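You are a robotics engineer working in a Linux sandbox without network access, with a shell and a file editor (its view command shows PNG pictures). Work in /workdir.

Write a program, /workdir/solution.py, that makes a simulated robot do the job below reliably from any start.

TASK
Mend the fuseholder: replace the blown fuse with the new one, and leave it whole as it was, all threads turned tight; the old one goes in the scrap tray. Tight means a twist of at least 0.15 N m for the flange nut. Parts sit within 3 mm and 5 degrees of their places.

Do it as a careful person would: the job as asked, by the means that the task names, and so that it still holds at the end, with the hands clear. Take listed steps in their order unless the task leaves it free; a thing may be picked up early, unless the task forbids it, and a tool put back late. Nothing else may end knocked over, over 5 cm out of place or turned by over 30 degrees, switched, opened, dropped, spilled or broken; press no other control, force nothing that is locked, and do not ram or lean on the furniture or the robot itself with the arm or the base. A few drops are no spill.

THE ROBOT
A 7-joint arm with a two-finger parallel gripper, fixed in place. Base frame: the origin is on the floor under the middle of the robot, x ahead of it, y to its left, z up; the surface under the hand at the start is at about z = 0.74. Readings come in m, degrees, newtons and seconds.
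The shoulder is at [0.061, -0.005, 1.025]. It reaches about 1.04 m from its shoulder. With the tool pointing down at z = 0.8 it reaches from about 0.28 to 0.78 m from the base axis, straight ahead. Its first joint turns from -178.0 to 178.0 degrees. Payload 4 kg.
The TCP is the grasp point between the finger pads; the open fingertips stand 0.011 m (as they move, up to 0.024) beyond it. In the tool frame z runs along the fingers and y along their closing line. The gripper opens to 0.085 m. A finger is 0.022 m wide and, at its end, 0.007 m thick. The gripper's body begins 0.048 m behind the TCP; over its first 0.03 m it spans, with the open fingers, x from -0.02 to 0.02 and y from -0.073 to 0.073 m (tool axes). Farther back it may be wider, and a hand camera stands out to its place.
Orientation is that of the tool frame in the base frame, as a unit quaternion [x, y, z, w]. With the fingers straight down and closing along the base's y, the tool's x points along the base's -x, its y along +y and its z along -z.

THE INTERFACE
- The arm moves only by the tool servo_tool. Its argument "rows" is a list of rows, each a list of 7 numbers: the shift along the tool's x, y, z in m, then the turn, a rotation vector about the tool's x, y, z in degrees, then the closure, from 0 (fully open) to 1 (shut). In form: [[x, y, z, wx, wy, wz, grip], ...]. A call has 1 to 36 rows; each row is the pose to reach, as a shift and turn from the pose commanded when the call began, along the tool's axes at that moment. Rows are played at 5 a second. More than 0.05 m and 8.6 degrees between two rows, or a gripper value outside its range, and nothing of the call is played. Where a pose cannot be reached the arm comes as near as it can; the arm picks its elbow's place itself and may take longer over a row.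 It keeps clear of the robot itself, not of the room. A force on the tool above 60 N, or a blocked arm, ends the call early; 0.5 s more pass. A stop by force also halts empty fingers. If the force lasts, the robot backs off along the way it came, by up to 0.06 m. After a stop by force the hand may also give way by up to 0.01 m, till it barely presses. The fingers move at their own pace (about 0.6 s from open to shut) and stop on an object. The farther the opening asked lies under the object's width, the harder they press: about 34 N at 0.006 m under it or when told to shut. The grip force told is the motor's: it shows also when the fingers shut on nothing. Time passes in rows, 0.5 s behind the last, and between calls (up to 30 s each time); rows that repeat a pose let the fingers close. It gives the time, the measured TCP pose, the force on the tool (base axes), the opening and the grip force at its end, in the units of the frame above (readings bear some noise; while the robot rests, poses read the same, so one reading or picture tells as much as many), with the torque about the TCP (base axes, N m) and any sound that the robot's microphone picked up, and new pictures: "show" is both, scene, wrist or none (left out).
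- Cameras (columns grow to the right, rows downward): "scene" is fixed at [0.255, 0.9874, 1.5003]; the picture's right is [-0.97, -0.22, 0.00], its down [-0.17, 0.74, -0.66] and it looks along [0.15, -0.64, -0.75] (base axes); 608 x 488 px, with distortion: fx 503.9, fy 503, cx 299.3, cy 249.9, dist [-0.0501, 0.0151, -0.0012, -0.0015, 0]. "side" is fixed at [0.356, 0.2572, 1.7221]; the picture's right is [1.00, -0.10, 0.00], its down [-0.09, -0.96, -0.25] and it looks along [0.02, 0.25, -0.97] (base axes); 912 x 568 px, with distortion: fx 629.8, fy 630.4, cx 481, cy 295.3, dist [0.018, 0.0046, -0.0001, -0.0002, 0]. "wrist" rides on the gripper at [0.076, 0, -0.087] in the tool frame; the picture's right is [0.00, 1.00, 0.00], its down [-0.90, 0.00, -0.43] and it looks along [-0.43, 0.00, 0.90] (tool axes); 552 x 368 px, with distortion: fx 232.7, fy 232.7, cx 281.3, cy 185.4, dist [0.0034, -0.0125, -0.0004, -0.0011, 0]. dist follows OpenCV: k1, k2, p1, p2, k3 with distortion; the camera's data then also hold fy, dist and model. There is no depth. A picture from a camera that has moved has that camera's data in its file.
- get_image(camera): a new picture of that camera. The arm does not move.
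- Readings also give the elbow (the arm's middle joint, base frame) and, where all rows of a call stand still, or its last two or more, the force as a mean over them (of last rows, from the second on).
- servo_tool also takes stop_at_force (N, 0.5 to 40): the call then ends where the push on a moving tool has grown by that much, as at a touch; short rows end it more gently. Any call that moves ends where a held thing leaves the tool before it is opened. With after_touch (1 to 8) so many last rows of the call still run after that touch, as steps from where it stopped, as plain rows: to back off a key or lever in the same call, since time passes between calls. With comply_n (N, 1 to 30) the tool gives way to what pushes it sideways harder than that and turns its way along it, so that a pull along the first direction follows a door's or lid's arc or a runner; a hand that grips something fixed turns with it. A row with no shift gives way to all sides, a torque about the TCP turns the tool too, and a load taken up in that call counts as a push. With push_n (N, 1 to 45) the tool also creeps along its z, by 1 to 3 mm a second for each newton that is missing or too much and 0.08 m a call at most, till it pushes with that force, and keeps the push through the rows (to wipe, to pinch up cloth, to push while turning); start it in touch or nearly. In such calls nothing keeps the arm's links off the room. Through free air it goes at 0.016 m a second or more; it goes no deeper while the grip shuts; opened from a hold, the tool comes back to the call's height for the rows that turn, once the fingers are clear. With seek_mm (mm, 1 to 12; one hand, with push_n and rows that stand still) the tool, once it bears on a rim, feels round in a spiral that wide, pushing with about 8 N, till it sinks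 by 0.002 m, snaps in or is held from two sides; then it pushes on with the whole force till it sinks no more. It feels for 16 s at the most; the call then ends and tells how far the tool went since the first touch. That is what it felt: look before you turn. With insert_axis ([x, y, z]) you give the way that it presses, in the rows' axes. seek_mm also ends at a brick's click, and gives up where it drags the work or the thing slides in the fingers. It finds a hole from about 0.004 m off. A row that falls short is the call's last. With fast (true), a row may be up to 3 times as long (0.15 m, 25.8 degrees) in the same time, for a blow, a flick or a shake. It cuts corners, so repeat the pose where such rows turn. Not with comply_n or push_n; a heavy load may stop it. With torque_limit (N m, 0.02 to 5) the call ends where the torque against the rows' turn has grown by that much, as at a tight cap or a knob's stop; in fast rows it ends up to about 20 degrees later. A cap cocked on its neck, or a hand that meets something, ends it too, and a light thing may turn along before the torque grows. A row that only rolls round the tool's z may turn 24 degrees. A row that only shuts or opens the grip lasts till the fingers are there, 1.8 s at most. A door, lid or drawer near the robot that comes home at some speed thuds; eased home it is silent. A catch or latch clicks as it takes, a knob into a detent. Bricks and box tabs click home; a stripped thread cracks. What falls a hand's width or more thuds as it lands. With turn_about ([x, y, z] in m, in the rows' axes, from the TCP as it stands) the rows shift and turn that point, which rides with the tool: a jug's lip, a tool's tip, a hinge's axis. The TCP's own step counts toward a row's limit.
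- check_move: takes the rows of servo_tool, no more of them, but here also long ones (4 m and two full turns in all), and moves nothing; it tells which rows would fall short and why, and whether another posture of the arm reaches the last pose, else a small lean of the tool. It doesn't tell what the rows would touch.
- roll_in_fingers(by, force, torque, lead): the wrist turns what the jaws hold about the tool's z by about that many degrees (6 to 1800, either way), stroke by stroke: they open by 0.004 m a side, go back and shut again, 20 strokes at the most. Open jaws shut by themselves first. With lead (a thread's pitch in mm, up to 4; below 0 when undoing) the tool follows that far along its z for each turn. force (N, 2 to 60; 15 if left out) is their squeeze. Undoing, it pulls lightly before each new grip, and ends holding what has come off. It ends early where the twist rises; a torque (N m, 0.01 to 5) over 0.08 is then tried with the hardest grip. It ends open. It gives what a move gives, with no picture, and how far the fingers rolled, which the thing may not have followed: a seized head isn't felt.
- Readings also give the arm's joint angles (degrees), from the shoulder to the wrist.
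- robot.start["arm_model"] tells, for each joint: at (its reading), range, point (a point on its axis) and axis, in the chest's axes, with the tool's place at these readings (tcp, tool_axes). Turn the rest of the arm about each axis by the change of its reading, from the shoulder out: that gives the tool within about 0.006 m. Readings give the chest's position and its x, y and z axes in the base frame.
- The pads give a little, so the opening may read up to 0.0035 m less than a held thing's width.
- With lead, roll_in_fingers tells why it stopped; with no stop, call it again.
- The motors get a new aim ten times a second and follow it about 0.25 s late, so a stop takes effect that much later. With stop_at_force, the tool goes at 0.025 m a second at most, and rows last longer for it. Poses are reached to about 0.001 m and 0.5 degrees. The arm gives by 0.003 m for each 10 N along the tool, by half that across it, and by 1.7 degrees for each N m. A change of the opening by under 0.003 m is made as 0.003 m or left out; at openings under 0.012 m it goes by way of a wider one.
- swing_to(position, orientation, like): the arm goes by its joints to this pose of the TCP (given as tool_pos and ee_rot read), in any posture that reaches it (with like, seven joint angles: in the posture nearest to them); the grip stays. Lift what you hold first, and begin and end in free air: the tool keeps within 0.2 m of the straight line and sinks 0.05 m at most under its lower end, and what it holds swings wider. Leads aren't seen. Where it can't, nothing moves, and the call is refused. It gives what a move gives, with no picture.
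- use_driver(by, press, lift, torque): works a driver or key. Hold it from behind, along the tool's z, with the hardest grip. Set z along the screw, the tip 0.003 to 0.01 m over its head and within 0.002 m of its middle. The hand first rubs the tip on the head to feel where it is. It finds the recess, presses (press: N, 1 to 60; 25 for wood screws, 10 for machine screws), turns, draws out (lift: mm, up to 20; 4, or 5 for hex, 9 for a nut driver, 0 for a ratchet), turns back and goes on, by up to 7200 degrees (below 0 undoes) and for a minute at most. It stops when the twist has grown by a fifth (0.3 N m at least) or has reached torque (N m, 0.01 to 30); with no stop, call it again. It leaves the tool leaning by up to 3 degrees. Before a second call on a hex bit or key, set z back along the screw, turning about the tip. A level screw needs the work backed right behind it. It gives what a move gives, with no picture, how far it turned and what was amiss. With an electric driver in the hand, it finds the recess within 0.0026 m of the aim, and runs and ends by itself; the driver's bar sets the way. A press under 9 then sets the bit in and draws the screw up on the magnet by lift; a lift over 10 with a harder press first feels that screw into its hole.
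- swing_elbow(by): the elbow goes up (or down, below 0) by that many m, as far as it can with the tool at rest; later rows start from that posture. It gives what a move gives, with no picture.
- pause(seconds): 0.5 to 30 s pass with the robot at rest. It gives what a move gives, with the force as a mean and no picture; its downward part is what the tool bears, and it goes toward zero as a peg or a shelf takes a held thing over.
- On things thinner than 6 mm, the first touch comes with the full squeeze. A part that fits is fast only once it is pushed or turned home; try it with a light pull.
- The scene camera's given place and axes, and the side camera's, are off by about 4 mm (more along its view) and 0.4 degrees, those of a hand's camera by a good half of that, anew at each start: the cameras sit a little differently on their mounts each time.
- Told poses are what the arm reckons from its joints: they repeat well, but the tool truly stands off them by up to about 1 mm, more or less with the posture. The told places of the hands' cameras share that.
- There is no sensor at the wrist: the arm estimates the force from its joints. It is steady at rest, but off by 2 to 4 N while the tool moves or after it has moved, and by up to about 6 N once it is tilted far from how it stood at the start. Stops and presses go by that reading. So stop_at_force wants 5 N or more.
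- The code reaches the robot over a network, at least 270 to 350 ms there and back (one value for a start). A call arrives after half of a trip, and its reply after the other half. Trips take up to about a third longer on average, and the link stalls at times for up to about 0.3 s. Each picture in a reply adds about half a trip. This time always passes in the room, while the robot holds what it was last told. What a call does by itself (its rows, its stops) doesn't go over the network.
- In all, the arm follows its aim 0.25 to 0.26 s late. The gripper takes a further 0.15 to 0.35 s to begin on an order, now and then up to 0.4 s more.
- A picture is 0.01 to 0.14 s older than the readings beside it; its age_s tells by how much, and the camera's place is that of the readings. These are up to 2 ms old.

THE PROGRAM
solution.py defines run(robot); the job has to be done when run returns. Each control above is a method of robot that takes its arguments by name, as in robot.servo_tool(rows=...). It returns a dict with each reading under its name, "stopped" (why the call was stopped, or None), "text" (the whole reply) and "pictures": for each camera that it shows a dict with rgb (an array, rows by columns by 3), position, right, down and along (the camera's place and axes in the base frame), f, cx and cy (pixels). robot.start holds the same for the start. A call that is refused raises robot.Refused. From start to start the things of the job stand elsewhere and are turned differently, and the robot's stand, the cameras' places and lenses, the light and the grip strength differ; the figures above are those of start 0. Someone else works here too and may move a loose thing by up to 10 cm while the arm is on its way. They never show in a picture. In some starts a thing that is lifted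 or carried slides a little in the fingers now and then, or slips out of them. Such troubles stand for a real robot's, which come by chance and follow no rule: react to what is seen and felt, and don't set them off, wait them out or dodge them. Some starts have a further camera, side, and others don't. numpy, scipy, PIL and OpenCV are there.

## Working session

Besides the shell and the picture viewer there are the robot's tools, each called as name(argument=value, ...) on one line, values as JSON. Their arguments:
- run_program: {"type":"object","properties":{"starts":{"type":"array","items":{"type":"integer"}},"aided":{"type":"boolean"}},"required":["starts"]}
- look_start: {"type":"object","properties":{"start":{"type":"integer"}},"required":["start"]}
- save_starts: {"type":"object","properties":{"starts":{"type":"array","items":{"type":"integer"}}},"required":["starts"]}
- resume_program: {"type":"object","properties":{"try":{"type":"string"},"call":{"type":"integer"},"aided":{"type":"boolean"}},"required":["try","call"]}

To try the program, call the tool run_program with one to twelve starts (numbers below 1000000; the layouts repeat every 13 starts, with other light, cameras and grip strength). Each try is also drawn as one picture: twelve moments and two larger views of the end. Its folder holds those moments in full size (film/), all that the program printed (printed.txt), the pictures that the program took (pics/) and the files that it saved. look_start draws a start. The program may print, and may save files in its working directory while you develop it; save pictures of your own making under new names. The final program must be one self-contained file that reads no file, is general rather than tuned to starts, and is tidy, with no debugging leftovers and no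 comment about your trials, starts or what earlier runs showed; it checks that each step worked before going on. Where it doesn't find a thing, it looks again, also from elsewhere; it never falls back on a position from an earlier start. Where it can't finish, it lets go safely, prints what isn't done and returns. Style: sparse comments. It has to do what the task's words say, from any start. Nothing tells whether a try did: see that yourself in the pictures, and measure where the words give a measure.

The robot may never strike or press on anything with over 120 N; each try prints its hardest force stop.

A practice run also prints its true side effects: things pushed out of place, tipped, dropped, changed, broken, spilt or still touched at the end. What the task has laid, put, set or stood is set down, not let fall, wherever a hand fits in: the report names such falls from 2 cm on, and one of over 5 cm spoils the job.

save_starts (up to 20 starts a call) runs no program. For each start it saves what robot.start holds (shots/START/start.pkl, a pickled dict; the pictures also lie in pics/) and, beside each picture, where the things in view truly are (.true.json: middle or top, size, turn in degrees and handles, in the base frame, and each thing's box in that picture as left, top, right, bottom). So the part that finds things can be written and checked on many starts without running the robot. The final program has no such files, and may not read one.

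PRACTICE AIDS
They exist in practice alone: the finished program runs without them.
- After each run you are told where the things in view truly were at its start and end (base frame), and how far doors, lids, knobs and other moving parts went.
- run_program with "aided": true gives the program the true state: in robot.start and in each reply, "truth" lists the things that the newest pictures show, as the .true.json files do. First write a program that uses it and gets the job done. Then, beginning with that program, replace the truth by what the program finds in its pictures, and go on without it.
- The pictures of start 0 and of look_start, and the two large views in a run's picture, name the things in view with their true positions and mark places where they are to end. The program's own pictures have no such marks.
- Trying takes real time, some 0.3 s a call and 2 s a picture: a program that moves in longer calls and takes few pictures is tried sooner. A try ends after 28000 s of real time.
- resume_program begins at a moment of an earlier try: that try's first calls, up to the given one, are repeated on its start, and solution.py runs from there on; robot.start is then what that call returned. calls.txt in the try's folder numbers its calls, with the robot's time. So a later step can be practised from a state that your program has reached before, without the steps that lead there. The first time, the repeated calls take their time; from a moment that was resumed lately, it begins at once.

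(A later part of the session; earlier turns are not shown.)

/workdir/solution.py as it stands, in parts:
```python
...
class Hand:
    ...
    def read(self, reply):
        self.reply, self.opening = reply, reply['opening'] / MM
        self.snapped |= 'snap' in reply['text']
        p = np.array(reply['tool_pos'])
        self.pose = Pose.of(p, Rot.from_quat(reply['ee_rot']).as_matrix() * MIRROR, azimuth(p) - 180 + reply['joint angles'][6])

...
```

```bash
cd /workdir && cat src/a_vision.py src/b_parts.py
```

```text
from contextlib import suppress
from dataclasses import dataclass, replace
from itertools import product

import cv2
import numpy as np
from scipy.optimize import least_squares
from scipy.spatial.transform import Rotation as Rot

MM = 0.001
Z = np.array([0.0, 0.0, 1.0])

# Colour weightings, each higher on a part than beside it; ANY takes every change of colour.
ANY = (0.0, 0.0, 0.0)
WARM = (1.0, 0.0, -1.0)
YELLOW = (-1.0, 2.0, -1.0)
RED = (1.0, -1.0, 0.0)
DARK = (-0.4, -0.3, -0.1)


def heading(deg):
    return np.array([np.cos(np.radians(deg)), np.sin(np.radians(deg)), 0.0])


def azimuth(p):
    return float(np.degrees(np.arctan2(p[1], p[0])))


def wrap(angle, period=360.0):
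    return (angle + period / 2) % period - period / 2


def nearest(angle, to, period=360.0):
    return to + wrap(angle - to, period)


def gap_between(p, q):
    return float(np.linalg.norm((p - q)[:2])) / MM


def box(u, v, length, width, top, bottom, tone, sides='nsew', step=2.0, trim=2.0):
    """Outline points of a block, in mm: u, v, outward normal, top, bottom, colour weighting."""
    rows = []
    for side in sides:
        n = np.array({'n': (0, 1), 's': (0, -1), 'e': (1, 0), 'w': (-1, 0)}[side])
        half = (length if n[1] else width) / 2 - trim
        for t in np.linspace(-half, half, int(2 * half / step) + 1):
            rows.append((u + n[0] * length / 2 + abs(n[1]) * t, v + n[1] * width / 2 + abs(n[0]) * t, *n, top, bottom, *tone))
    return np.array(rows)


def ring(u, v, radius, top, bottom, tone, count=16):
    """Outline points of a disc, or of a hole where the radius is negative."""
    normals = [heading(a)[:2] for a in np.arange(count) * 360 / count]
    return np.array([(u + radius * n[0], v + radius * n[1], *n, top, bottom, *tone) for n in normals])


def wire(corners):
    """Outline points along the edges between corners (u, v, height), on a few levels."""
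    return np.array([(u, v, *heading(azimuth(b - a) + 90)[:2], *[3 * round(w / 3)] * 2, *ANY)
                     for a, b in zip(corners, corners[1:])
                     for u, v, w in np.linspace(a, b, int(np.linalg.norm(b - a)) + 1)[1:-1]])


class Pose:
    """Place of a thing: the middle of its foot, and yaw, pitch and roll in degrees."""

    def __init__(self, p, yaw=0.0, pitch=0.0, roll=0.0):
        self.p, self.yaw, self.pitch, self.roll = np.array(p, float), float(yaw), float(pitch), float(roll)
        self.axes = Rot.from_euler('ZYX', [yaw, pitch, roll], degrees=True).as_matrix()

    def at(self, u=0.0, v=0.0, w=0.0):
        return self.p + self.axes @ (u, v, w) * MM

    def local(self, p):
        return (p - self.p) @ self.axes / MM

    def vector(self):
        return np.r_[self.p / MM, self.yaw, self.pitch, self.roll]

    def shifted(self, u=0.0, v=0.0, w=0.0, *turn):
        return self @ Pose(np.array([u, v, w]) * MM, *turn)

    def raised(self, by):
        return Pose(self.p + by * MM * Z, self.yaw, self.pitch, self.roll)

    def way_to(self, other, pace, turn):
        a, b = self.vector(), other.vector()
        count = int(max(np.linalg.norm((b - a)[:3]) / pace, np.linalg.norm((b - a)[3:]) / turn)) + 1
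        return [Pose(x[:3] * MM, *x[3:]) for x in np.linspace(a, b, count + 1)[1:]]

    def inverse(self):
        return Pose.of(-self.p @ self.axes, self.axes.T, -self.yaw)

    def __matmul__(self, other):
        return Pose.of(self.p + self.axes @ other.p, self.axes @ other.axes, self.yaw + other.yaw)

    @staticmethod
    def of(p, axes, rough_yaw):
        yaw, pitch, roll = Rot.from_matrix(axes).as_euler('ZYX', degrees=True)
        return Pose(p, nearest(yaw, rough_yaw), pitch, roll)


class View:
    def __init__(self, picture, mount=None):
        self.picture = picture
        self.rgb = picture['rgb'].astype(np.float32)
        self.axes = np.array([picture['right'], picture['down'], picture['along']], float)
        self.eye = np.array(picture['position'], float)
        self.mount = np.zeros(6) if mount is None else mount
        self.clear = np.ones(self.rgb.shape[:2], np.float32)

    def project(self, points, mount=None):
        mount = self.mount if mount is None else mount
        q = (points - self.eye) @ self.axes.T
        q = q + np.cross(np.radians(mount[3:]), q) + mount[:3] * MM
        depth = np.maximum(q[..., 2], 1e-3)
        x, y = np.clip(q[..., 0] / depth, -1.5, 1.5), np.clip(q[..., 1] / depth, -1.2, 1.2)
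        cam = self.picture
        k1, k2, p1, p2, k3 = cam.get('dist', np.zeros(5))
        r = x * x + y * y
        gain = 1 + r * (k1 + r * (k2 + r * k3))
        col = cam['f'] * (x * gain + 2 * p1 * x * y + p2 * (r + 2 * x * x)) + cam['cx']
        row = cam.get('fy', cam['f']) * (y * gain + p1 * (r + 2 * y * y) + 2 * p2 * x * y) + cam['cy']
        return np.stack([col, row], -1)

    def sample(self, image, pixels):
        flat = pixels.reshape(len(pixels), -1, 2).astype(np.float32)
        return cv2.remap(image, flat, None, cv2.INTER_LINEAR).reshape(pixels.shape[:-1] + image.shape[2:])

    def slopes(self, grid, tone):
        """Which way the tone falls over a level grid, as complex numbers; for ANY their angle is doubled."""
        pixels = self.project(grid)
        colours = cv2.GaussianBlur(self.sample(self.rgb, pixels), (0, 0), 1.0)
        down, right = np.gradient(colours, axis=(0, 1)) / (colours.mean(-1, keepdims=True) + 20)
        fall = -(right + 1j * down)
        fall = fall @ tone if any(tone) else np.mean(fall ** 2, -1) / 0.03
        return np.complex64(fall / (np.abs(fall) + 0.03) * self.sample(self.clear, pixels))

    def edges(self, model, pose, reach):
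        """Model points, the picture's edge nearest to each, its normal, and how many points were in sight."""
        normal = np.c_[model[:, 2:4], np.zeros(len(model))]
        local = np.c_[model[:, :2], model[:, 4]]
        wall_shows = np.sum((pose.local(self.eye) - local) * normal, 1) > 0
        local[wall_shows, 2] = model[wall_shows, 5]
        at, out, along = (self.project(pose.p + (local + d) @ pose.axes.T * MM) for d in (0, normal, np.cross(Z, normal)))
        along = (along - at) / (np.linalg.norm(along - at, axis=1, keepdims=True) + 1e-9)
        across = along[:, ::-1] * (1, -1)
        across *= np.sign(np.sum((out - at) * across, 1))[:, None]
        steps = np.arange(-reach - 1.5, reach + 1.6, 0.5)
        grid = (at[:, None, None] + steps[:, None, None] * across[:, None, None]
                + np.array([-1.0, 0.0, 1.0])[:, None] * along[:, None, None])
        in_sight = self.sample(self.clear, grid).min((1, 2)) > 0.99
        colours = self.sample(self.rgb, grid).mean(2)
        change = (colours[:, :-4] - colours[:, 4:]) / (colours.mean((1, 2))[:, None, None] + 20)
        fall = np.where(model[:, 6:].any(1)[:, None], np.einsum('nsc,nc->ns', change, model[:, 6:]), 0.5 * np.linalg.norm(change, axis=2))
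        best = 1 + np.argmax(fall[:, 1:-1], 1)
        before, peak, after = (fall[np.arange(len(best)), best + k] for k in (-1, 0, 1))
        shift = steps[best + 2] + 0.25 * (after - before) / np.maximum(2 * peak - before - after, 1e-6)
        good = in_sight & (peak > 0.07) & (peak >= before) & (peak >= after)
        return local[good], (at + shift[:, None] * across)[good], across[good], int(in_sight.sum())


def fit(sights, start, slack, reaches=(8, 4, 2, 2), mount=None):
    """Fits outlines (view, model) to their pictures; slack is the doubt along and about the thing's axes.

    A given mount is fitted too, in place. Returns the pose and the share of the outline that agrees.
    """
    spread = np.r_[slack, [] if mount is None else [2.5] * 3 + [0.3] * 3]
    x, pose = np.r_[np.zeros(6), [] if mount is None else mount], start

    def misses(x):
        p, axes = start.at(*x[:3]), start.axes @ Rot.from_euler('ZYX', x[3:6], degrees=True).as_matrix()
        return np.concatenate([
            np.sum((view.project(p + local @ axes.T * MM, None if mount is None else x[6:]) - seen) * across, 1)
            for (view, _), (local, seen, across, _) in zip(sights, found)])

    for reach in reaches:
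        found = [view.edges(model, pose, reach) for view, model in sights]
        for scale in (reach, reach / 2, reach / 4):
            weight = 1 / np.sqrt(1 + (misses(x) / scale) ** 2)
            x = least_squares(lambda x: np.r_[weight * misses(x), x / spread], x, method='lm', max_nfev=40).x
        pose = start.shifted(*x[:6])
        if mount is not None:
            mount[:] = x[6:]
    return pose, np.sum(np.abs(misses(x)) < 1.0) / max(sum(f[3] for f in found), len(sights[0][1]) / 4)


def hand_shadow(view, hand, opening, load=()):
    """Pixels that the hand itself, and the corners of its load, may cover."""
    hidden = np.zeros(view.rgb.shape[:2], np.uint8)
    gap, tip = max(opening / 2 - 0.5, 0), 11 * (opening / 85) ** 2 - 26
    blocks = [[(u, v, w) for u in (-20, 20) for v in (-60, 60) for w in (46, 75)], *load]
    for side in (-1, 1):
        for half, outline in ((12, ((gap, tip), (gap + 10, tip), (gap, 35), (gap + 20, 10))),
                              (14, ((gap + 4, tip + 40), (gap + 22, tip + 40), (gap, 55), (70, 50), (70, 70)))):
            blocks.append([(u, side * v, w) for u in (-half, half) for v, w in outline])
    for corners in blocks:
        pixels = view.project(np.array([hand.at(*corner) for corner in corners]))
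        cv2.fillConvexPoly(hidden, cv2.convexHull(np.int32(np.round(pixels))), 1)
    return hidden > 0
def ramp(x, low, high):
    return np.clip((x - low) / (high - low), 0, 1)


def shades(rgb):
    r, g, b = np.moveaxis(np.log(rgb + 8), -1, 0)
    red, warm = ramp(r - g, 0.55, 0.75), ramp(r - b, 0.15, 0.35)
    tan = warm * (1 - red)
    return {'red': red, 'not red': 1 - red, 'tan': tan, 'not tan': 1 - tan,
            'grey': (1 - warm) * ramp(g, 3.2, 3.7), 'yellow': ramp(2 * g - r - b, 0.2, 0.4)}


def level_grid(centre, radius, extent, cell, possible):
    half = int((radius / MM + extent) / cell) + 1
    ticks = np.arange(-half, half + 1) * cell * MM
    grid = centre + np.dstack([*np.meshgrid(ticks, ticks), np.zeros((len(ticks),) * 2)])
    allowed = np.linalg.norm(grid - centre, axis=-1) <= radius
    if possible:
        allowed[allowed] = possible(grid[allowed])
    return ticks, grid, allowed


def match(views, part, centre, radius, possible=None):
    """Best match of a part's outline on the level of centre, as (score, pose)."""
    outline, cell = part.outline, part.cell / 2
    pad = int(np.hypot(*outline[:, :2].T).max() / cell) + 2
    _, grid, allowed = level_grid(centre, radius, pad * cell, cell, possible)
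    best = 0.0, None
    if not allowed.any():
        return best
    looks, which = np.unique(outline[:, [4, 6, 7, 8]], axis=0, return_inverse=True)
    count = np.maximum(sum(view.sample(view.clear, view.project(grid)) for view in views), 0.75 * len(views))
    slopes = [sum(view.slopes(grid + height * MM * Z, tone) for view in views) / count for height, *tone in looks]
    for yaw in np.arange(0, part.period, part.notch / 2):
        place, normal = ((outline[:, k] + 1j * outline[:, k + 1]) * np.exp(1j * np.radians(yaw)) for k in (0, 2))
        rows, cols = np.int32(np.round([place.imag / cell, place.real / cell])) + pad
        kernels = np.zeros((len(looks), 2 * pad + 1, 2 * pad + 1), np.complex64)
        np.add.at(kernels, (which.ravel(), rows, cols), np.where(outline[:, 6:].any(1), normal, normal ** 2) / len(outline))
        score = allowed * sum(cv2.filter2D(half(slope), -1, half(kernel))
                              for slope, kernel in zip(slopes, kernels) for half in (np.real, np.imag))
        if score.max() > best[0]:
            best = float(score.max()), Pose(grid[np.unravel_index(np.argmax(score), score.shape)], yaw)
    return best


def search(view, part, centre, radius, possible=None):
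    """Best match of a part's coloured patches on the level of centre, as (score, pose)."""
    extent = max(np.hypot(abs(u) + l / 2, abs(v) + w / 2) for _, u, v, _, l, w, _ in part.patches)
    ticks, grid, allowed = level_grid(centre, radius, extent, part.cell, possible)
    half = len(ticks) // 2
    maps = {'allowed': np.float32(allowed)}
    for height in {patch[3] for patch in part.patches}:
        pixels = view.project(grid + height * MM * Z)
        seen, known = shades(view.sample(view.rgb, pixels)), view.sample(view.clear, pixels)
        for shade, *_ in filter(lambda patch: patch[3] == height, part.patches):
            maps[shade, height] = seen[shade] * known + (0.8 if shade.startswith('not') else 0.4) * (1 - known)
    best = 0.0, None
    for yaw in np.arange(0, part.period, part.notch):
        turn = cv2.getRotationMatrix2D((half, half), float(yaw), 1)
        turned = {key: cv2.warpAffine(image, turn, grid.shape[:2]) for key, image in maps.items()}
        score = turned['allowed']
        for shade, u, v, height, length, width, weight in part.patches:
            share = cv2.blur(turned[shade, height], [2 * int(size / part.cell / 2) + 1 for size in (length, width)])
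            score *= np.roll(np.maximum(share, 0) ** weight, (-round(v / part.cell), -round(u / part.cell)), (0, 1))
        if score.max() > best[0]:
            rows, cols = np.nonzero(score >= 0.99 * score.max())
            pick = np.argsort(rows + cols)[len(rows) // 2]
            place = centre + ticks[cols[pick]] * heading(yaw) + ticks[rows[pick]] * heading(yaw + 90)
            best = float(score.max()), Pose(place, yaw)
    return best


def surround(shade, height, length, width, band=8):
    return ([(shade, 0, s * (width + band) / 2, height, length, band, 1) for s in SIDES]
            + [(shade, s * (length + band) / 2, 0, height, band, width, 0.5) for s in SIDES])


@dataclass(eq=False)
class Part:
    """A thing's shape, in mm from the middle of its foot, and how it is handled."""
    name: str
    size: tuple
    outline: np.ndarray = None
    patches: list = ()      # shade, u, v, height, length, width, weight
    blocks: list = ()       # u, v, length, width, top
    cell: float = 3.0
    notch: float = 6.0
    period: int = 180
    grip: float = 0.0       # height of the TCP that takes it
    ahead: float = 0.0      # its offset along the pads
    seat: tuple = ()        # its pose on the holder
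    lift: float = 0.0       # rise that clears the holder
    fallen: tuple = ()      # its shapes when knocked over, with its foot toward +u

    @property
    def width(self):
        return self.size[1]

    @property
    def round(self):
        return self.period == 1


SIDES = (-1, 1)
STUD = 31.0

# Heights over the board's top.
TABLE_TOP, TRAY_FLOOR, NUT_START, NUT_TOP, COVER_TOP = -15.0, -11.0, 29.4, 34.0, 46.0

BOARD = Part(
    'board', (299, 119, 0), cell=5, notch=4, period=360,
    outline=np.vstack([box(0, 0, 298.5, 119, 0, -14, WARM, step=5), box(0, -41, 110.2, 22.4, 0, 0, YELLOW, step=3)]),
    patches=[('tan', 0, s * 42, 0, 285, 24, 1) for s in SIDES] + [('yellow', 0, -41, 0, 100, 14, 0.5)]
    + surround('not tan', 0, 320, 140),
    blocks=[(0, 0, 299, 119, 0), (0, 0, 117, 43, NUT_TOP), (0, 0, 250, 11, 28)]
    + [(s * 120, 0, 22, 22, 3) for s in SIDES] + [(s * 135, t * 46, 9, 9, 2.5) for s in SIDES for t in SIDES])
BASE = np.vstack([box(0, 0, 116.6, 42.6, 11, 0, DARK, 'ns', step=3)] + [box(0, s * 14, 116.6, 14, 11, 0, DARK, 'ew') for s in SIDES])
TRAY = Part(
    'scrap tray', (130, 85, 22), cell=4, outline=box(0, 0, 130, 85, 22, 8, RED, step=4, trim=12),
    patches=[('red', 0, 0, 15, 120, 75, 1)] + surround('not red', 15, 142, 97),
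    blocks=[(0, 0, 130, 85, 4)] + [(s * 62.5, 0, 5, 85, 22) for s in SIDES] + [(0, s * 40, 130, 5, 22) for s in SIDES])
DRIVER = Part(
    'nut driver', (85, 85, 126), cell=4, period=1,
    patches=[('yellow', 0, 0, h, 14, 14, 1) for h in (80, 100, 118)] + [('tan', 0, 0, 20, 40, 40, 1)])

COVER = Part(
    'cover', (117, 43.3, 36), grip=32, seat=(0, 0, 10), lift=33,
    outline=np.vstack([box(0, 0, 116.5, 42.6, 36, 36, WARM, 'ns', step=3), box(0, 0, 116.5, 42.6, 36, 36, WARM, 'ew', step=1.5)]),
    patches=[('tan', 0, 0, 36, 110, 36, 2)] + surround('not tan', 36, 125, 50))


FUSE_ON_SIDE = Part(
    'fuse', (14, 30, 22), cell=2, notch=8, period=360, grip=26.5, ahead=10,
    outline=np.vstack([box(0, 0, 13.6, 29.6, 22, 22, ANY)] + [box(3.75, s * 28, 1.5, 26, 20.3, 20.3, ANY, 'ew') for s in SIDES]))
OLD_FUSE = Part(
    'blown fuse', (82, 22.1, 14), cell=2, notch=8, grip=29, seat=(0, 0, 19), lift=22, fallen=(FUSE_ON_SIDE,),
    outline=np.vstack([box(0, 0, 81.8, 18.6, 4, 2.5, ANY, 'ew', step=1.5), box(0, 0, 29.6, 21.6, 14, 14, ANY)]
                      + [box(s * 28, 0, 26, 18.6, 4, 2.5, ANY, 'ns') for s in SIDES]
                      + [ring(s * STUD, 0, -3.6, 4, 2.5, ANY) for s in SIDES]))
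NEW_FUSE = replace(
    OLD_FUSE, name='new fuse', grip=27,
    outline=np.vstack([OLD_FUSE.outline, box(0, 0, 25.8, 10.6, 14, 14, DARK, 'ns')]),
    patches=[('tan', s * 30, 0, 4, 16, 12, 1) for s in SIDES] + [('grey', 0, 0, 8, 26, 22, 0.3)]
    + [('not tan', s * 36, t * 18, 4, 28, 8, 1) for s in SIDES for t in SIDES]
    + [('not tan', s * 50, 0, 4, 8, 26, 1) for s in SIDES])


def nut_on_side(tilt, corners):
    """A nut that rests on its flange's rim and its far end, with the hexagon's upper corners at these angles."""
    lie = Pose((4.7 * MM, 0, 7 * MM), 0, -tilt)

    def at(radius, angle, height):
        return lie.at(*radius * heading(angle)[:2], height) / MM

    edges = [[at(5.77, a, 1.5), at(5.77, a, 10.5)] for a in corners] + [[at(5.77, a, 10.5) for a in corners]]
    edges.append([at(7, a, 0) for a in range(-90, 91, 30)])
    return Part('nut', (11, 12, 13), np.vstack([wire(edge) for edge in edges]), cell=1.2, notch=20, period=360, grip=26.5, ahead=8)


HOLE = ring(0, 0, 2.8, 10.5, 10.5, DARK, 30)
NUT_ON_CORNER, NUT_ON_FLAT = nut_on_side(97, (-60, 0, 60)), nut_on_side(103, (-90, -30, 30, 90))
NUT_ON_BACK = Part('nut', (14, 14, 10.5), np.vstack([HOLE, ring(0, 0, 7, 10.5, 9, ANY, 24)]), cell=1.2, period=1, grip=26.5, ahead=8)
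NUT = Part(
    'nut', (14, 10, 10.5), np.vstack([HOLE, ring(0, 0, 5.3, 10.5, 10.5, ANY, 12), ring(0, 0, 7, 1.5, 0, ANY, 12)]),
    cell=1.2, period=1, grip=29, lift=14, fallen=(NUT_ON_CORNER, NUT_ON_FLAT, NUT_ON_BACK))

# A nut is held near the pads' inner end, so that the fingers swing clear of the fuse's body.
LEFT_NUT = replace(NUT, name='left nut', ahead=5, seat=(-STUD, 0, NUT_START, 30))
RIGHT_NUT = replace(NUT, name='right nut', ahead=-5, seat=(STUD, 0, NUT_START, 30))
```

```bash
cd /workdir && cat dev/tail.py dev/exp5.py dev/build.py dev/lg.sh; for s in 108 112 117 122; do echo == $s; cat runs/031_start$s/loud.txt | cut -c1-200 | tail -30; done
```

```text
# ---- development logging ----
RESUME = None
import pickle as _pk, traceback as _tb, time as _tm
np.set_printoptions(precision=1, suppress=True, linewidth=200)
_LOG = open('log.txt', 'w')
_S = dict(n=0, job=None, truth=None, loud=[])
def _log(*a, loud=False):
    j = _S['job']
    line = '%6.1f ' % (j.hand.reply['clock'] if j else 0) + ' '.join(str(x) for x in a)
    _LOG.write(line + '\n'); _LOG.flush()
    if loud: _S['loud'].append(line)
_print = print
def print(*a):
    _log('PRINT', *a, loud=True)
def _rel(p):
    j = _S['job']
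    if p is None: return None
    return (j.holder.inverse() @ p).vector() if j and j.holder else p.vector()
def _truth(reply):
    out = []
    for t in reply.get('truth') or []:
        if 'centre' in t and 'leaf' not in t['name'] and 'driver' not in t['name']:
            v = _rel(Pose([*t['centre'][:2], t['foot_top_z'][0]], t['yaw']))
            out.append('%s %s y%.0f t%s' % (t['name'][:7], v[:3], wrap(v[3], 180), t.get('tilt')))
    return ' | '.join(out)
_play = Hand.play
def _lplay(self, steps, pivot=None, **kw):
    try:
        return _play(self, steps, pivot, **kw)
    finally:
        r = self.reply
        skip = ('clock','tool_pos','ee_rot','contact_force','moment','opening','grip_force','joint angles','elbow','chest','joints allow','mean force', 'stopped in row')
        extra = ' | '.join(l for l in r['text'].split('\n') if not l.startswith(skip) and 'pic' not in l)[:200]
        _log('   #%d' % _S['calls'], len(steps), list(kw), 'at', _rel(self.pose), 'err', (self.pose.p - steps[-1][0].p) / MM, 'F', np.array(r['contact_force']), 'Mz', r['moment'][2], 'op %.1f' % self.opening, 'gf', r['grip_force'], 'el %.2f' % r['elbow'][2], 'J', '/'.join('%.0f' % r['joint angles'][k] for k in (0, 1, 2, 6)), (r['stopped'] or '').replace('the force on the tool changed by as much as was asked', 'F').replace('; the commanded pose is now the measured one', '')[:90], extra)
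Hand.play = _lplay
_look = Hand.look
def _llook(self):
    v = _look(self); _S['n'] += 1
    _pk.dump(dict(pic=v.picture, mount=self.mount.copy(), hand=self.pose.vector(), opening=self.opening, held=self.held and self.held.name, hold=self.hold and self.hold.vector(),
                  holder=_S['job'].holder and _S['job'].holder.vector(), truth=self.reply.get('truth')), open('v%03d.pkl' % _S['n'], 'wb'))
    _log('  LOOK', _S['n'], _truth(self.reply))
    if self.held and self.reply.get('truth'):
        b = self.thing()
        t = min((t for t in self.reply['truth'] if 'centre' in t), key=lambda t: np.linalg.norm(np.array(t['centre']) - b.at(w=self.held.size[2] / 2)))
        d = b.local(np.array(t['centre'])) - (0, 0, self.held.size[2] / 2)
        _log('  HOLD', self.held.name, 'true-believed', d, 'tilt', t.get('tilt'), loud=np.abs(d).max() > 2.2 or t.get('tilt', 0) > 2)
    return v
Hand.look = _llook
_let = Hand.let_go
def _llet(self, gap):
    _log('  LETGO', self.held.name, _rel(self.thing()))
    _let(self, gap)
Hand.let_go = _llet
_fit = fit
def fit(sights, start, *a, **kw):
    pose, share = _fit(sights, start, *a, **kw)
    _log('  fit', len(sights), 'from', _rel(start), 'to', _rel(pose), 'share %.2f' % share)
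    return pose, share
def _wrap(name, loud=False):
    f = getattr(Job, name)
    def g(self, *a, **kw):
        _S['job'] = self
        _log('>', name, *[_KEY.get(x, x.name) if isinstance(x, Part) else x for x in a if not isinstance(x, (Pose, list, View))], loud=name in ('seek', 'drag', 'turn_over'))
        try:
            r = f(self, *a, **kw)
        except Trouble as e:
            if not getattr(e, 'told', 0): _log('! ', name, type(e).__name__, e, loud=True)
            e.told = 1
            raise
        _log('<', name, *[_rel(x) if isinstance(x, Pose) else _KEY[x] if isinstance(x, Part) else x for x in (r if isinstance(r, tuple) else [r])], loud=loud or name == 'seek')
        return r
    setattr(Job, name, g)
for _n in 'survey take_cover_off take_nut_off scrap_old_fuse fit_new_fuse start_nut tighten put_cover_on sight probe locate seek spot grasp set_down insert comes_up check_hold recover drag turn_over wedges hemmed_in fetch'.split():
    if hasattr(Job, _n): _wrap(_n)
_PARTS = {k: p for k, p in globals().items() if isinstance(p, Part)}
_KEY = {p: k for k, p in _PARTS.items()}
class _P(_pk.Pickler):
    def persistent_id(self, o):
        if isinstance(o, Part): return _KEY[o]
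        if o is _S['robot']: return 'robot'
        if isinstance(o, type) and o.__name__ in ('Pose', 'View', 'Hand'): return 'class ' + o.__name__
class _U(_pk.Unpickler):
    def persistent_load(self, k):
        return _S['robot'] if k == 'robot' else globals()[k[6:]] if k.startswith('class ') else _PARTS[k]
class _Count:
    def __init__(self, r): self.r, self.start, self.Refused = r, r.start, r.Refused
    def __getattr__(self, k):
        f = getattr(self.r, k)
        def g(**kw):
            out = f(**kw); _S['calls'] += 1; return out
        return g
_S.update(calls=0, done=[], depth=0)
def _step(name):
    f = getattr(Job, name)
    def g(self, *a):
        if (name, a) in _S['done'] and _S.get('skip'): return
        _S['skip'] = False
        sights = [(v.picture, v.clear > .5, m) for v, m in self.sights] if name == 'take_cover_off' else []
        _P(open('state_%03d_%s.pkl' % (_S['calls'], name), 'wb')).dump((dict(self.__dict__, sights=sights), _S['done'], _S['calls'], _S['n'], list(self.robot.start['pictures'])))
        f(self, *a); _S['done'].append((name, a))
    g.__name__ = name
    setattr(Job, name, g)
for _n in 'survey take_cover_off take_nut_off scrap_old_fuse fit_new_fuse start_nut tighten put_cover_on'.split(): _step(_n)
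_init = Job.__init__
def _rinit(self, robot):
    _S['job'] = None
    if not RESUME: return _init(self, robot)
    d, _S['done'], _S['calls'], _S['n'], cams = _U(open(RESUME, 'rb')).load()
    self.__dict__.update(d); _S['skip'] = True; _S['job'] = self
    robot.start = dict(robot.start, pictures={c: None for c in cams})
    sights, self.sights = self.sights, []
    for pic, clear, m in sights:
        v = View(pic, self.hand.mount); v.clear = np.float32(clear); self.sights.append((v, m))
Job.__init__ = _rinit
_run = run
def run(robot):
    t0 = _tm.process_time()
    try:
        _S['robot'] = _Count(robot)
        _run(_S['robot'])
    except Exception:
        _print(_tb.format_exc()[-600:]); _LOG.write(_tb.format_exc())
    j = _S['job']
    _log('END holder', j.holder.vector(), 'mount', j.hand.mount, 'cpu %.0f' % (_tm.process_time() - t0), loud=True)
    open('loud.txt', 'w').write('\n'.join(_S['loud']) + '\n')
    _print(sum('PRINT Trouble' in l for l in _S['loud']), 'troubles,', sum('> seek' in l for l in _S['loud']), 'seeks;', ([l for l in _S['loud'] if 'PRINT' in l] or [''])[-1][13:70])
def _run(robot):
    job = Job(robot); hand = job.hand; rng = np.random.default_rng(int(robot.start['pictures']['wrist']['rgb'].sum()))
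    job.survey(); job.take_cover_off(); job.take_nut_off(LEFT_NUT)
    def true(name, what):
        hand.play([(hand.aim, hand.gap)], show='both')
        for t in hand.reply['truth']:
            if t['name'] == name and 'centre' in t and abs(job.holder.local(np.array(t['centre']))[:2] - (31, 0)).max() > 3:
                print(what, job.holder.local(np.array(t['centre'])).round(), 'tilt', t['tilt'])
    def get(part, name, what):
        true(name, what + ' before')
        t0 = hand.reply['clock']
        for k in range(3):
            try:
                job.fetch(part); true(name, what + ' got in %.0f s' % (hand.reply['clock'] - t0)); return True
            except Trouble as e:
                print('Trouble', e); job.recover(e)
    nut = LEFT_NUT
    def lay():
        job.set_down(job.parking(nut)); p = job.places[nut]
        job.grasp(replace(nut, ahead=8, grip=26.5), p); hand.rise(15); job.turn_over(nut)
    job.fetch(nut); lay()
    if not get(nut, 'flange nut', 'side'): return
    lay()
    shape, lie = job.locate(nut, 74)
    if shape is not nut and not shape.round:
        job.grasp(shape, job.facing(lie.shifted(0, 0, 0, 180), 360)); hand.rise(15); job.turn_over(nut)
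    if not get(nut, 'flange nut', 'back'): return
    for u, v, w in [(rng.uniform(-100, 100), -72, -15), [(-90, 16, 0), (20, -37, 0), (-75, -20, 0)][rng.integers(3)]]:
        p = job.holder.shifted(u, v, w, 0)
        job.travel(hand.placing(p).raised(25)); job.lower(hand.placing(p).raised(-5)); hand.let_go(14); hand.rise(50); job.places[nut] = p
        if not get(nut, 'flange nut', 'edge'): return
    job.set_down(job.parking(nut))
    job.fetch(NEW_FUSE); spot = job.parking(NEW_FUSE, 120).shifted(0, 0, 0, -90)
    job.travel(hand.placing(spot).raised(70)); leant = hand.placing(spot.shifted(0, 0, 11, 0, 0, -72))
    hand.move(leant.raised(70), leant.raised(45)); job.lower(leant); hand.rise(2); hand.let_go(30); hand.move(hand.aim.shifted(w=35), pace=5); hand.move(hand.aim.raised(30), spot.raised(90)); job.places[NEW_FUSE] = spot
    get(NEW_FUSE, 'new fuse', 'fuse')
import glob,sys,os
s='\n\n'.join(open(f).read() for f in sorted(glob.glob('/workdir/src/[a-z]_*.py')))
open('/workdir/dev/lib.py','w').write(s)
if len(sys.argv)>1:
    open('/workdir/solution.py','w').write(s+''.join('\n\n'+open(f).read() for f in sys.argv[1:] if f!='final'))
    if os.environ.get('RESUME'):
        t=open('/workdir/solution.py').read().replace('RESUME = None','RESUME = %r'%os.path.abspath(os.environ['RESUME'])); open('/workdir/solution.py','w').write(t)
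#!/bin/bash
# lg.sh run from-pattern lines [nth]
awk -v p="$2" -v n="${4:-1}" '$0~p{c++} c>=n' /workdir/runs/$1/log.txt | head -${3:-40} | sed -e 's/the force on the tool changed.*/F/; s/stop_at_force/f/; s/| scrap t[^|]*//; s/  */ /g; s/\[ /[/g' | cut -c1-${W:-190}
== 108
 296.4 > seek LEFT_NUT
 322.5 < seek NUT_ON_CORNER [ -32.3 -219.6  -15.   184.8    0.     0. ]
 353.1 > turn_over LEFT_NUT
 389.3 PRINT side got in 96 s [ -32. -220.    6.] tilt 1
 407.7 > turn_over LEFT_NUT
 427.9 > seek LEFT_NUT
 454.1 < seek NUT_ON_FLAT [ -30.8 -216.7  -15.   175.6    0.     0. ]
 476.1 > turn_over LEFT_NUT
 497.5 > seek LEFT_NUT
 523.7 < seek NUT_ON_BACK [ -31.3 -219.7  -15.    45.     0.     0. ]
 547.8 > turn_over LEFT_NUT
 567.9 > seek LEFT_NUT
 593.9 < seek NUT_ON_CORNER [ -31.3 -221.9  -15.   359.3    0.     0. ]
 617.6 > turn_over LEFT_NUT
 622.8 !  turn_over Dropped the nut slipped out
 622.8 PRINT Trouble the nut slipped out
 634.1 > seek LEFT_NUT
 659.7 < seek NUT_ON_FLAT [  -1.9 -216.6  -15.   186.1    0.     0. ]
 676.1 > seek LEFT_NUT
 702.6 < seek NUT_ON_FLAT [  -1.8 -216.8  -15.   185.     0.     0. ]
 731.7 > turn_over LEFT_NUT
 772.1 PRINT back got in 278 s [ -28. -221.    5.] tilt 1
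 785.4 PRINT edge before [ -7. -72.  -9.] tilt 0
 789.5 > drag LEFT_NUT LEFT_NUT
 815.1 PRINT edge got in 29 s [-21. -86.   7.] tilt 0
 826.4 PRINT edge before [-73. -29.   6.] tilt 0
 842.3 PRINT edge got in 15 s [-73. -30.  21.] tilt 1
 892.4 PRINT fuse before [ -64. -219.   -7.] tilt 0
 906.5 PRINT fuse got in 13 s [ -64. -219.    8.] tilt 0
 906.5 END holder [540.8 498.1 754.5 -45.    0.    0. ] mount [-0.7  1.3 -0.1  0.2 -0.2 -0.1] cpu 98
== 112
 263.9 > turn_over LEFT_NUT
 284.9 PRINT side before [ 150. -136.   -9.] tilt 103
 288.6 > seek LEFT_NUT
 313.9 < seek NUT_ON_CORNER [ 150.  -138.6  -15.   178.1    0.     0. ]
 355.6 > turn_over LEFT_NUT
 392.0 PRINT side got in 106 s [ 152. -139.    5.] tilt 1
 411.9 > turn_over LEFT_NUT
 433.9 > seek LEFT_NUT
 459.3 < seek NUT_ON_CORNER [ 148.4 -142.4  -15.   173.6    0.     0. ]
 491.8 > turn_over LEFT_NUT
 507.8 PRINT back before [ 149. -139.  -10.] tilt 180
 512.0 > seek LEFT_NUT
 537.3 < seek NUT_ON_BACK [ 149.2 -139.3  -15.    90.2    0.     0. ]
 570.3 > turn_over LEFT_NUT
 589.1 > seek LEFT_NUT
 614.4 < seek NUT_ON_CORNER [ 148.5 -140.   -15.   359.7    0.     0. ]
 646.6 > turn_over LEFT_NUT
 673.8 PRINT back got in 165 s [ 151. -139.    5.] tilt 1
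 686.9 PRINT edge before [-38. -73. -10.] tilt 0
 690.5 > drag LEFT_NUT LEFT_NUT
 714.7 PRINT edge got in 27 s [-38. -86.   5.] tilt 1
 726.1 PRINT edge before [-89.  16.   5.] tilt 0
 729.9 > drag LEFT_NUT LEFT_NUT
 754.7 PRINT edge got in 28 s [-89.  39.  21.] tilt 1
 804.7 PRINT fuse before [ 161. -159.   -8.] tilt 0
 818.0 PRINT fuse got in 12 s [ 160. -159.    7.] tilt 0
 818.0 END holder [584.6  69.9 754.7 -90.2   0.    0. ] mount [-4.3 -1.1 -0.7  0.1 -0.  -0.2] cpu 112
== 117
 263.4 > turn_over LEFT_NUT
 285.5 PRINT side before [ 149. -176.   -9.] tilt 103
 289.4 > seek LEFT_NUT
 315.7 < seek NUT_ON_FLAT [ 148.8 -176.4  -15.   182.2    0.     0. ]
 357.3 > turn_over LEFT_NUT
 396.5 PRINT side got in 110 s [ 151. -180.    5.] tilt 1
 417.1 > turn_over LEFT_NUT
 439.6 > seek LEFT_NUT
 466.0 < seek NUT_ON_CORNER [ 147.3 -184.2  -15.   172.9    0.     0. ]
 498.6 > turn_over LEFT_NUT
 519.6 > seek LEFT_NUT
 545.8 < seek NUT_ON_BACK [ 147.8 -179.5  -15.    45.1    0.     0. ]
 579.0 > turn_over LEFT_NUT
 598.7 > seek LEFT_NUT
 625.0 < seek NUT_ON_CORNER [ 148.1 -179.7  -15.   363.2    0.     0. ]
 657.3 > turn_over LEFT_NUT
 688.8 PRINT back got in 173 s [ 152. -179.    5.] tilt 1
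 702.1 PRINT edge before [ 15. -73. -10.] tilt 0
 706.0 > drag LEFT_NUT LEFT_NUT
 722.3 > drag LEFT_NUT LEFT_NUT
 746.2 PRINT edge got in 43 s [  7. -85.   5.] tilt 1
 758.1 PRINT edge before [-90.  20.   5.] tilt 0
 762.1 > drag LEFT_NUT LEFT_NUT
 788.1 PRINT edge got in 29 s [-90.  43.  20.] tilt 1
 839.5 PRINT fuse before [ 152. -178.   -8.] tilt 0
 857.1 PRINT fuse got in 16 s [ 152. -178.    7.] tilt 0
 857.1 END holder [434.9 463.  754.6 -45.1   0.    0. ] mount [ 1.   1.3  1.1 -0.2 -0.  -0.1] cpu 114
== 122
 220.8 !  set_down Dropped the left nut slipped out
 220.8 END holder [584.8  70.1 754.7 -90.    0.    0. ] mount [ 0.8  0.3  2.2 -0.2  0.2 -0.1] cpu 4
```

```bash
cd /workdir && W=230 dev/lg.sh 031_start122 "< comes_up True" 30; head -12 runs/031_start122/log.txt | cut -c1-220; head -8 runs/031_start112/log.txt | cut -c1-220; ls runs/031_start122 runs/031_start122/film
```

```text
 216.0 < comes_up True
 217.4 #73 3 [] at [-35.6 -2.6 71.3 30. 0. 0.3] err [-0.1 0.3 0.6] F [-0.5 -1.8 0.4] Mz -0.05 op 9.9 gf 39.6 el 1.29 J -13/52/-44/79 
 217.4 > set_down
 220.8 #74 16 [] at [-152.4 -128.2 25.8 3. -0.2 -0. ] err [11.8 -12.6 -2.2] F [-0.3 -0.3 1.1] Mz -0.04 op 0.0 gf 31.7 el 1.32 J 8/46/-33/32 stopped in row 14: the held thing left the tool 
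 220.8 ! set_down Dropped the left nut slipped out
Traceback (most recent call last):
 File "solution.py", line 1153, in run
 _run(_S['robot'])
 ~~~~^^^^^^^^^^^^^
 File "solution.py", line 1164, in _run
 job.survey(); job.take_cover_off(); job.take_nut_off(LEFT_NUT)
 ~~~~~~~~~~~~~~~~^^^^^^^^^^
 File "solution.py", line 1133, in g
 f(self, *a); _S['done'].append((name, a))
 ~^^^^^^^^^^
 File "solution.py", line 1098, in g
 r = f(self, *a, **kw)
 File "solution.py", line 925, in take_nut_off
 self.set_down(self.parking(nut))
 ~~~~~~~~~~~~~^^^^^^^^^^^^^^^^^^^
 File "solution.py", line 1098, in g
 r = f(self, *a, **kw)
 File "solution.py", line 759, in set_down
 self.travel(hand.placing(pose).raised(14))
 ~~~~~~~~~~~^^^^^^^^^^^^^^^^^^^^^^^^^^^^^^^
 File "solution.py", line 564, in travel
 self.hand.move(*map(self.aloft, way), goal)
 ~~~~~~~~~~~~~~^^^^^^^^^^^^^^^^^^^^^^^^^^^^^
 File "solution.py", line 447, in move
 if not self.follow(poses, pace):
runs/031_start122:
calls.txt
film
film.png
log.txt
loud.txt
pics
printed.txt
solution.py
state_000_survey.pkl
state_018_take_cover_off.pkl
state_033_take_nut_off.pkl
v001.pkl
v002.pkl
v003.pkl
v004.pkl
v005.pkl
v006.pkl

runs/031_start122/film:
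00_0s.png
01_14s.png
02_25s.png
03_40s.png
04_54s.png
05_73s.png
06_95s.png
07_126s.png
08_146s.png
09_176s.png
10_197s.png
11_221s.png
```

View /workdir/runs/031_start122/film/11_221s.png

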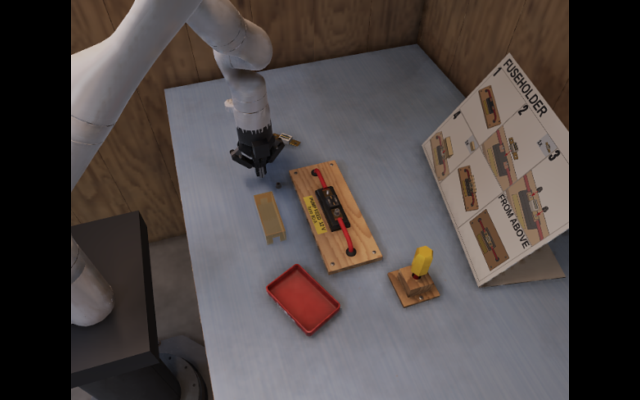

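```bash
cd /workdir && grep -n "LETGO\|LOOK" runs/031_start122/log.txt | cut -c1-330; cat runs/031_start122/printed.txt | tail -20 | cut -c1-300
```

```text
7:  10.7   LOOK 1 new fus [-265.6  -23.2  -15. ] y44 t0 | flange  [-23.5   3.4  23. ] y-2 t0 | flange  [37.5  1.2 23. ] y-2 t0 | amber c [ 6.5  2.3 10. ] y-2 t0 | blown f [ 6.5  2.3 19. ] y-2 t0 | scrap t [ 191.  -131.2  -15. ] y23 t0
11:  15.1   LOOK 2 new fus [-273.5  -36.4  -14.2] y46 t0 | flange  [-32.2  -3.3  23.8] y-0 t0 | flange  [28.8 -3.8 23.8] y-0 t0 | amber c [-2.2 -3.5 10.8] y-0 t0 | blown f [-2.2 -3.5 19.8] y-0 t0 | scrap t [ 185.8 -132.   -14.2] y25 t0
15:  19.5   LOOK 3 new fus [-270.6  -34.2  -13.7] y46 t0 | flange  [-29.5   0.2  24.3] y-0 t0 | flange  [31.5  0.1 24.3] y-0 t0 | amber c [ 0.5  0.2 11.3] y-0 t0 | blown f [ 0.5  0.2 20.3] y-0 t0 | scrap t [ 189.2 -127.2  -13.7] y25 t0
20:  27.0   LOOK 4 new fus [-270.9  -35.3  -13.4] y46 t0 | flange  [-29.9  -0.1  24.6] y0 t0 | flange  [31.1 -0.  24.6] y0 t0 | amber c [ 0.1 -0.  11.6] y0 t0 | blown f [ 0.1 -0.  20.6] y0 t0 | scrap t [ 189.2 -126.9  -13.4] y25 t0
49:  54.8   LETGO cover [ -20.5 -139.5  -15.1   -0.    -0.    -0.1]
56:  64.1   LOOK 5 new fus [-271.1  -34.9  -14.7] y46 t0 | flange  [-30.1   0.2  23.3] y0 t0 | flange  [30.9  0.3 23.3] y0 t0 | amber c [ -21.  -139.7  -14.7] y0 t0 | blown f [-0.1  0.3 19.3] y0 t0 | scrap t [ 189.  -126.6  -14.7] y25 t0
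59:  69.0   LOOK 6 new fus [-271.1  -34.9  -14.7] y46 t0 | flange  [-30.1   0.2  23.3] y0 t0 | flange  [30.9  0.3 23.3] y0 t0 | amber c [ -21.  -139.7  -14.7] y0 t0 | blown f [-0.1  0.3 19.3] y0 t0 | scrap t [ 189.  -126.6  -14.7] y25 t0
f not self.follow(poses, pace):
           ~~~~~~~~~~~^^^^^^^^^^^^^
  File "solution.py", line 444, in follow
    return all(self.play(steps[i:i + 20], **options) for i in range(0, len(steps), 20))
  File "solution.py", line 444, in <genexpr>
    return all(self.play(steps[i:i + 20], **options) for i in range(0, len(steps), 20))
               ~~~~~~~~~^^^^^^^^^^^^^^^^^^^^^^^^^^^^
  File "solution.py", line 1062, in _lplay
    return _play(self, steps, pivot, **kw)
  File "solution.py", line 436, in play
    raise Dropped(f'the {name} slipped out')
<run_path>.Dropped: the left nut slipped out

0 troubles, 0 seeks; 
```

```bash
cd /workdir && python dev/build.py dev/tail.py && python -c "import ast;ast.parse(open('solution.py').read())" && cp -r src dev/src_032
```

```text
(no output)
```

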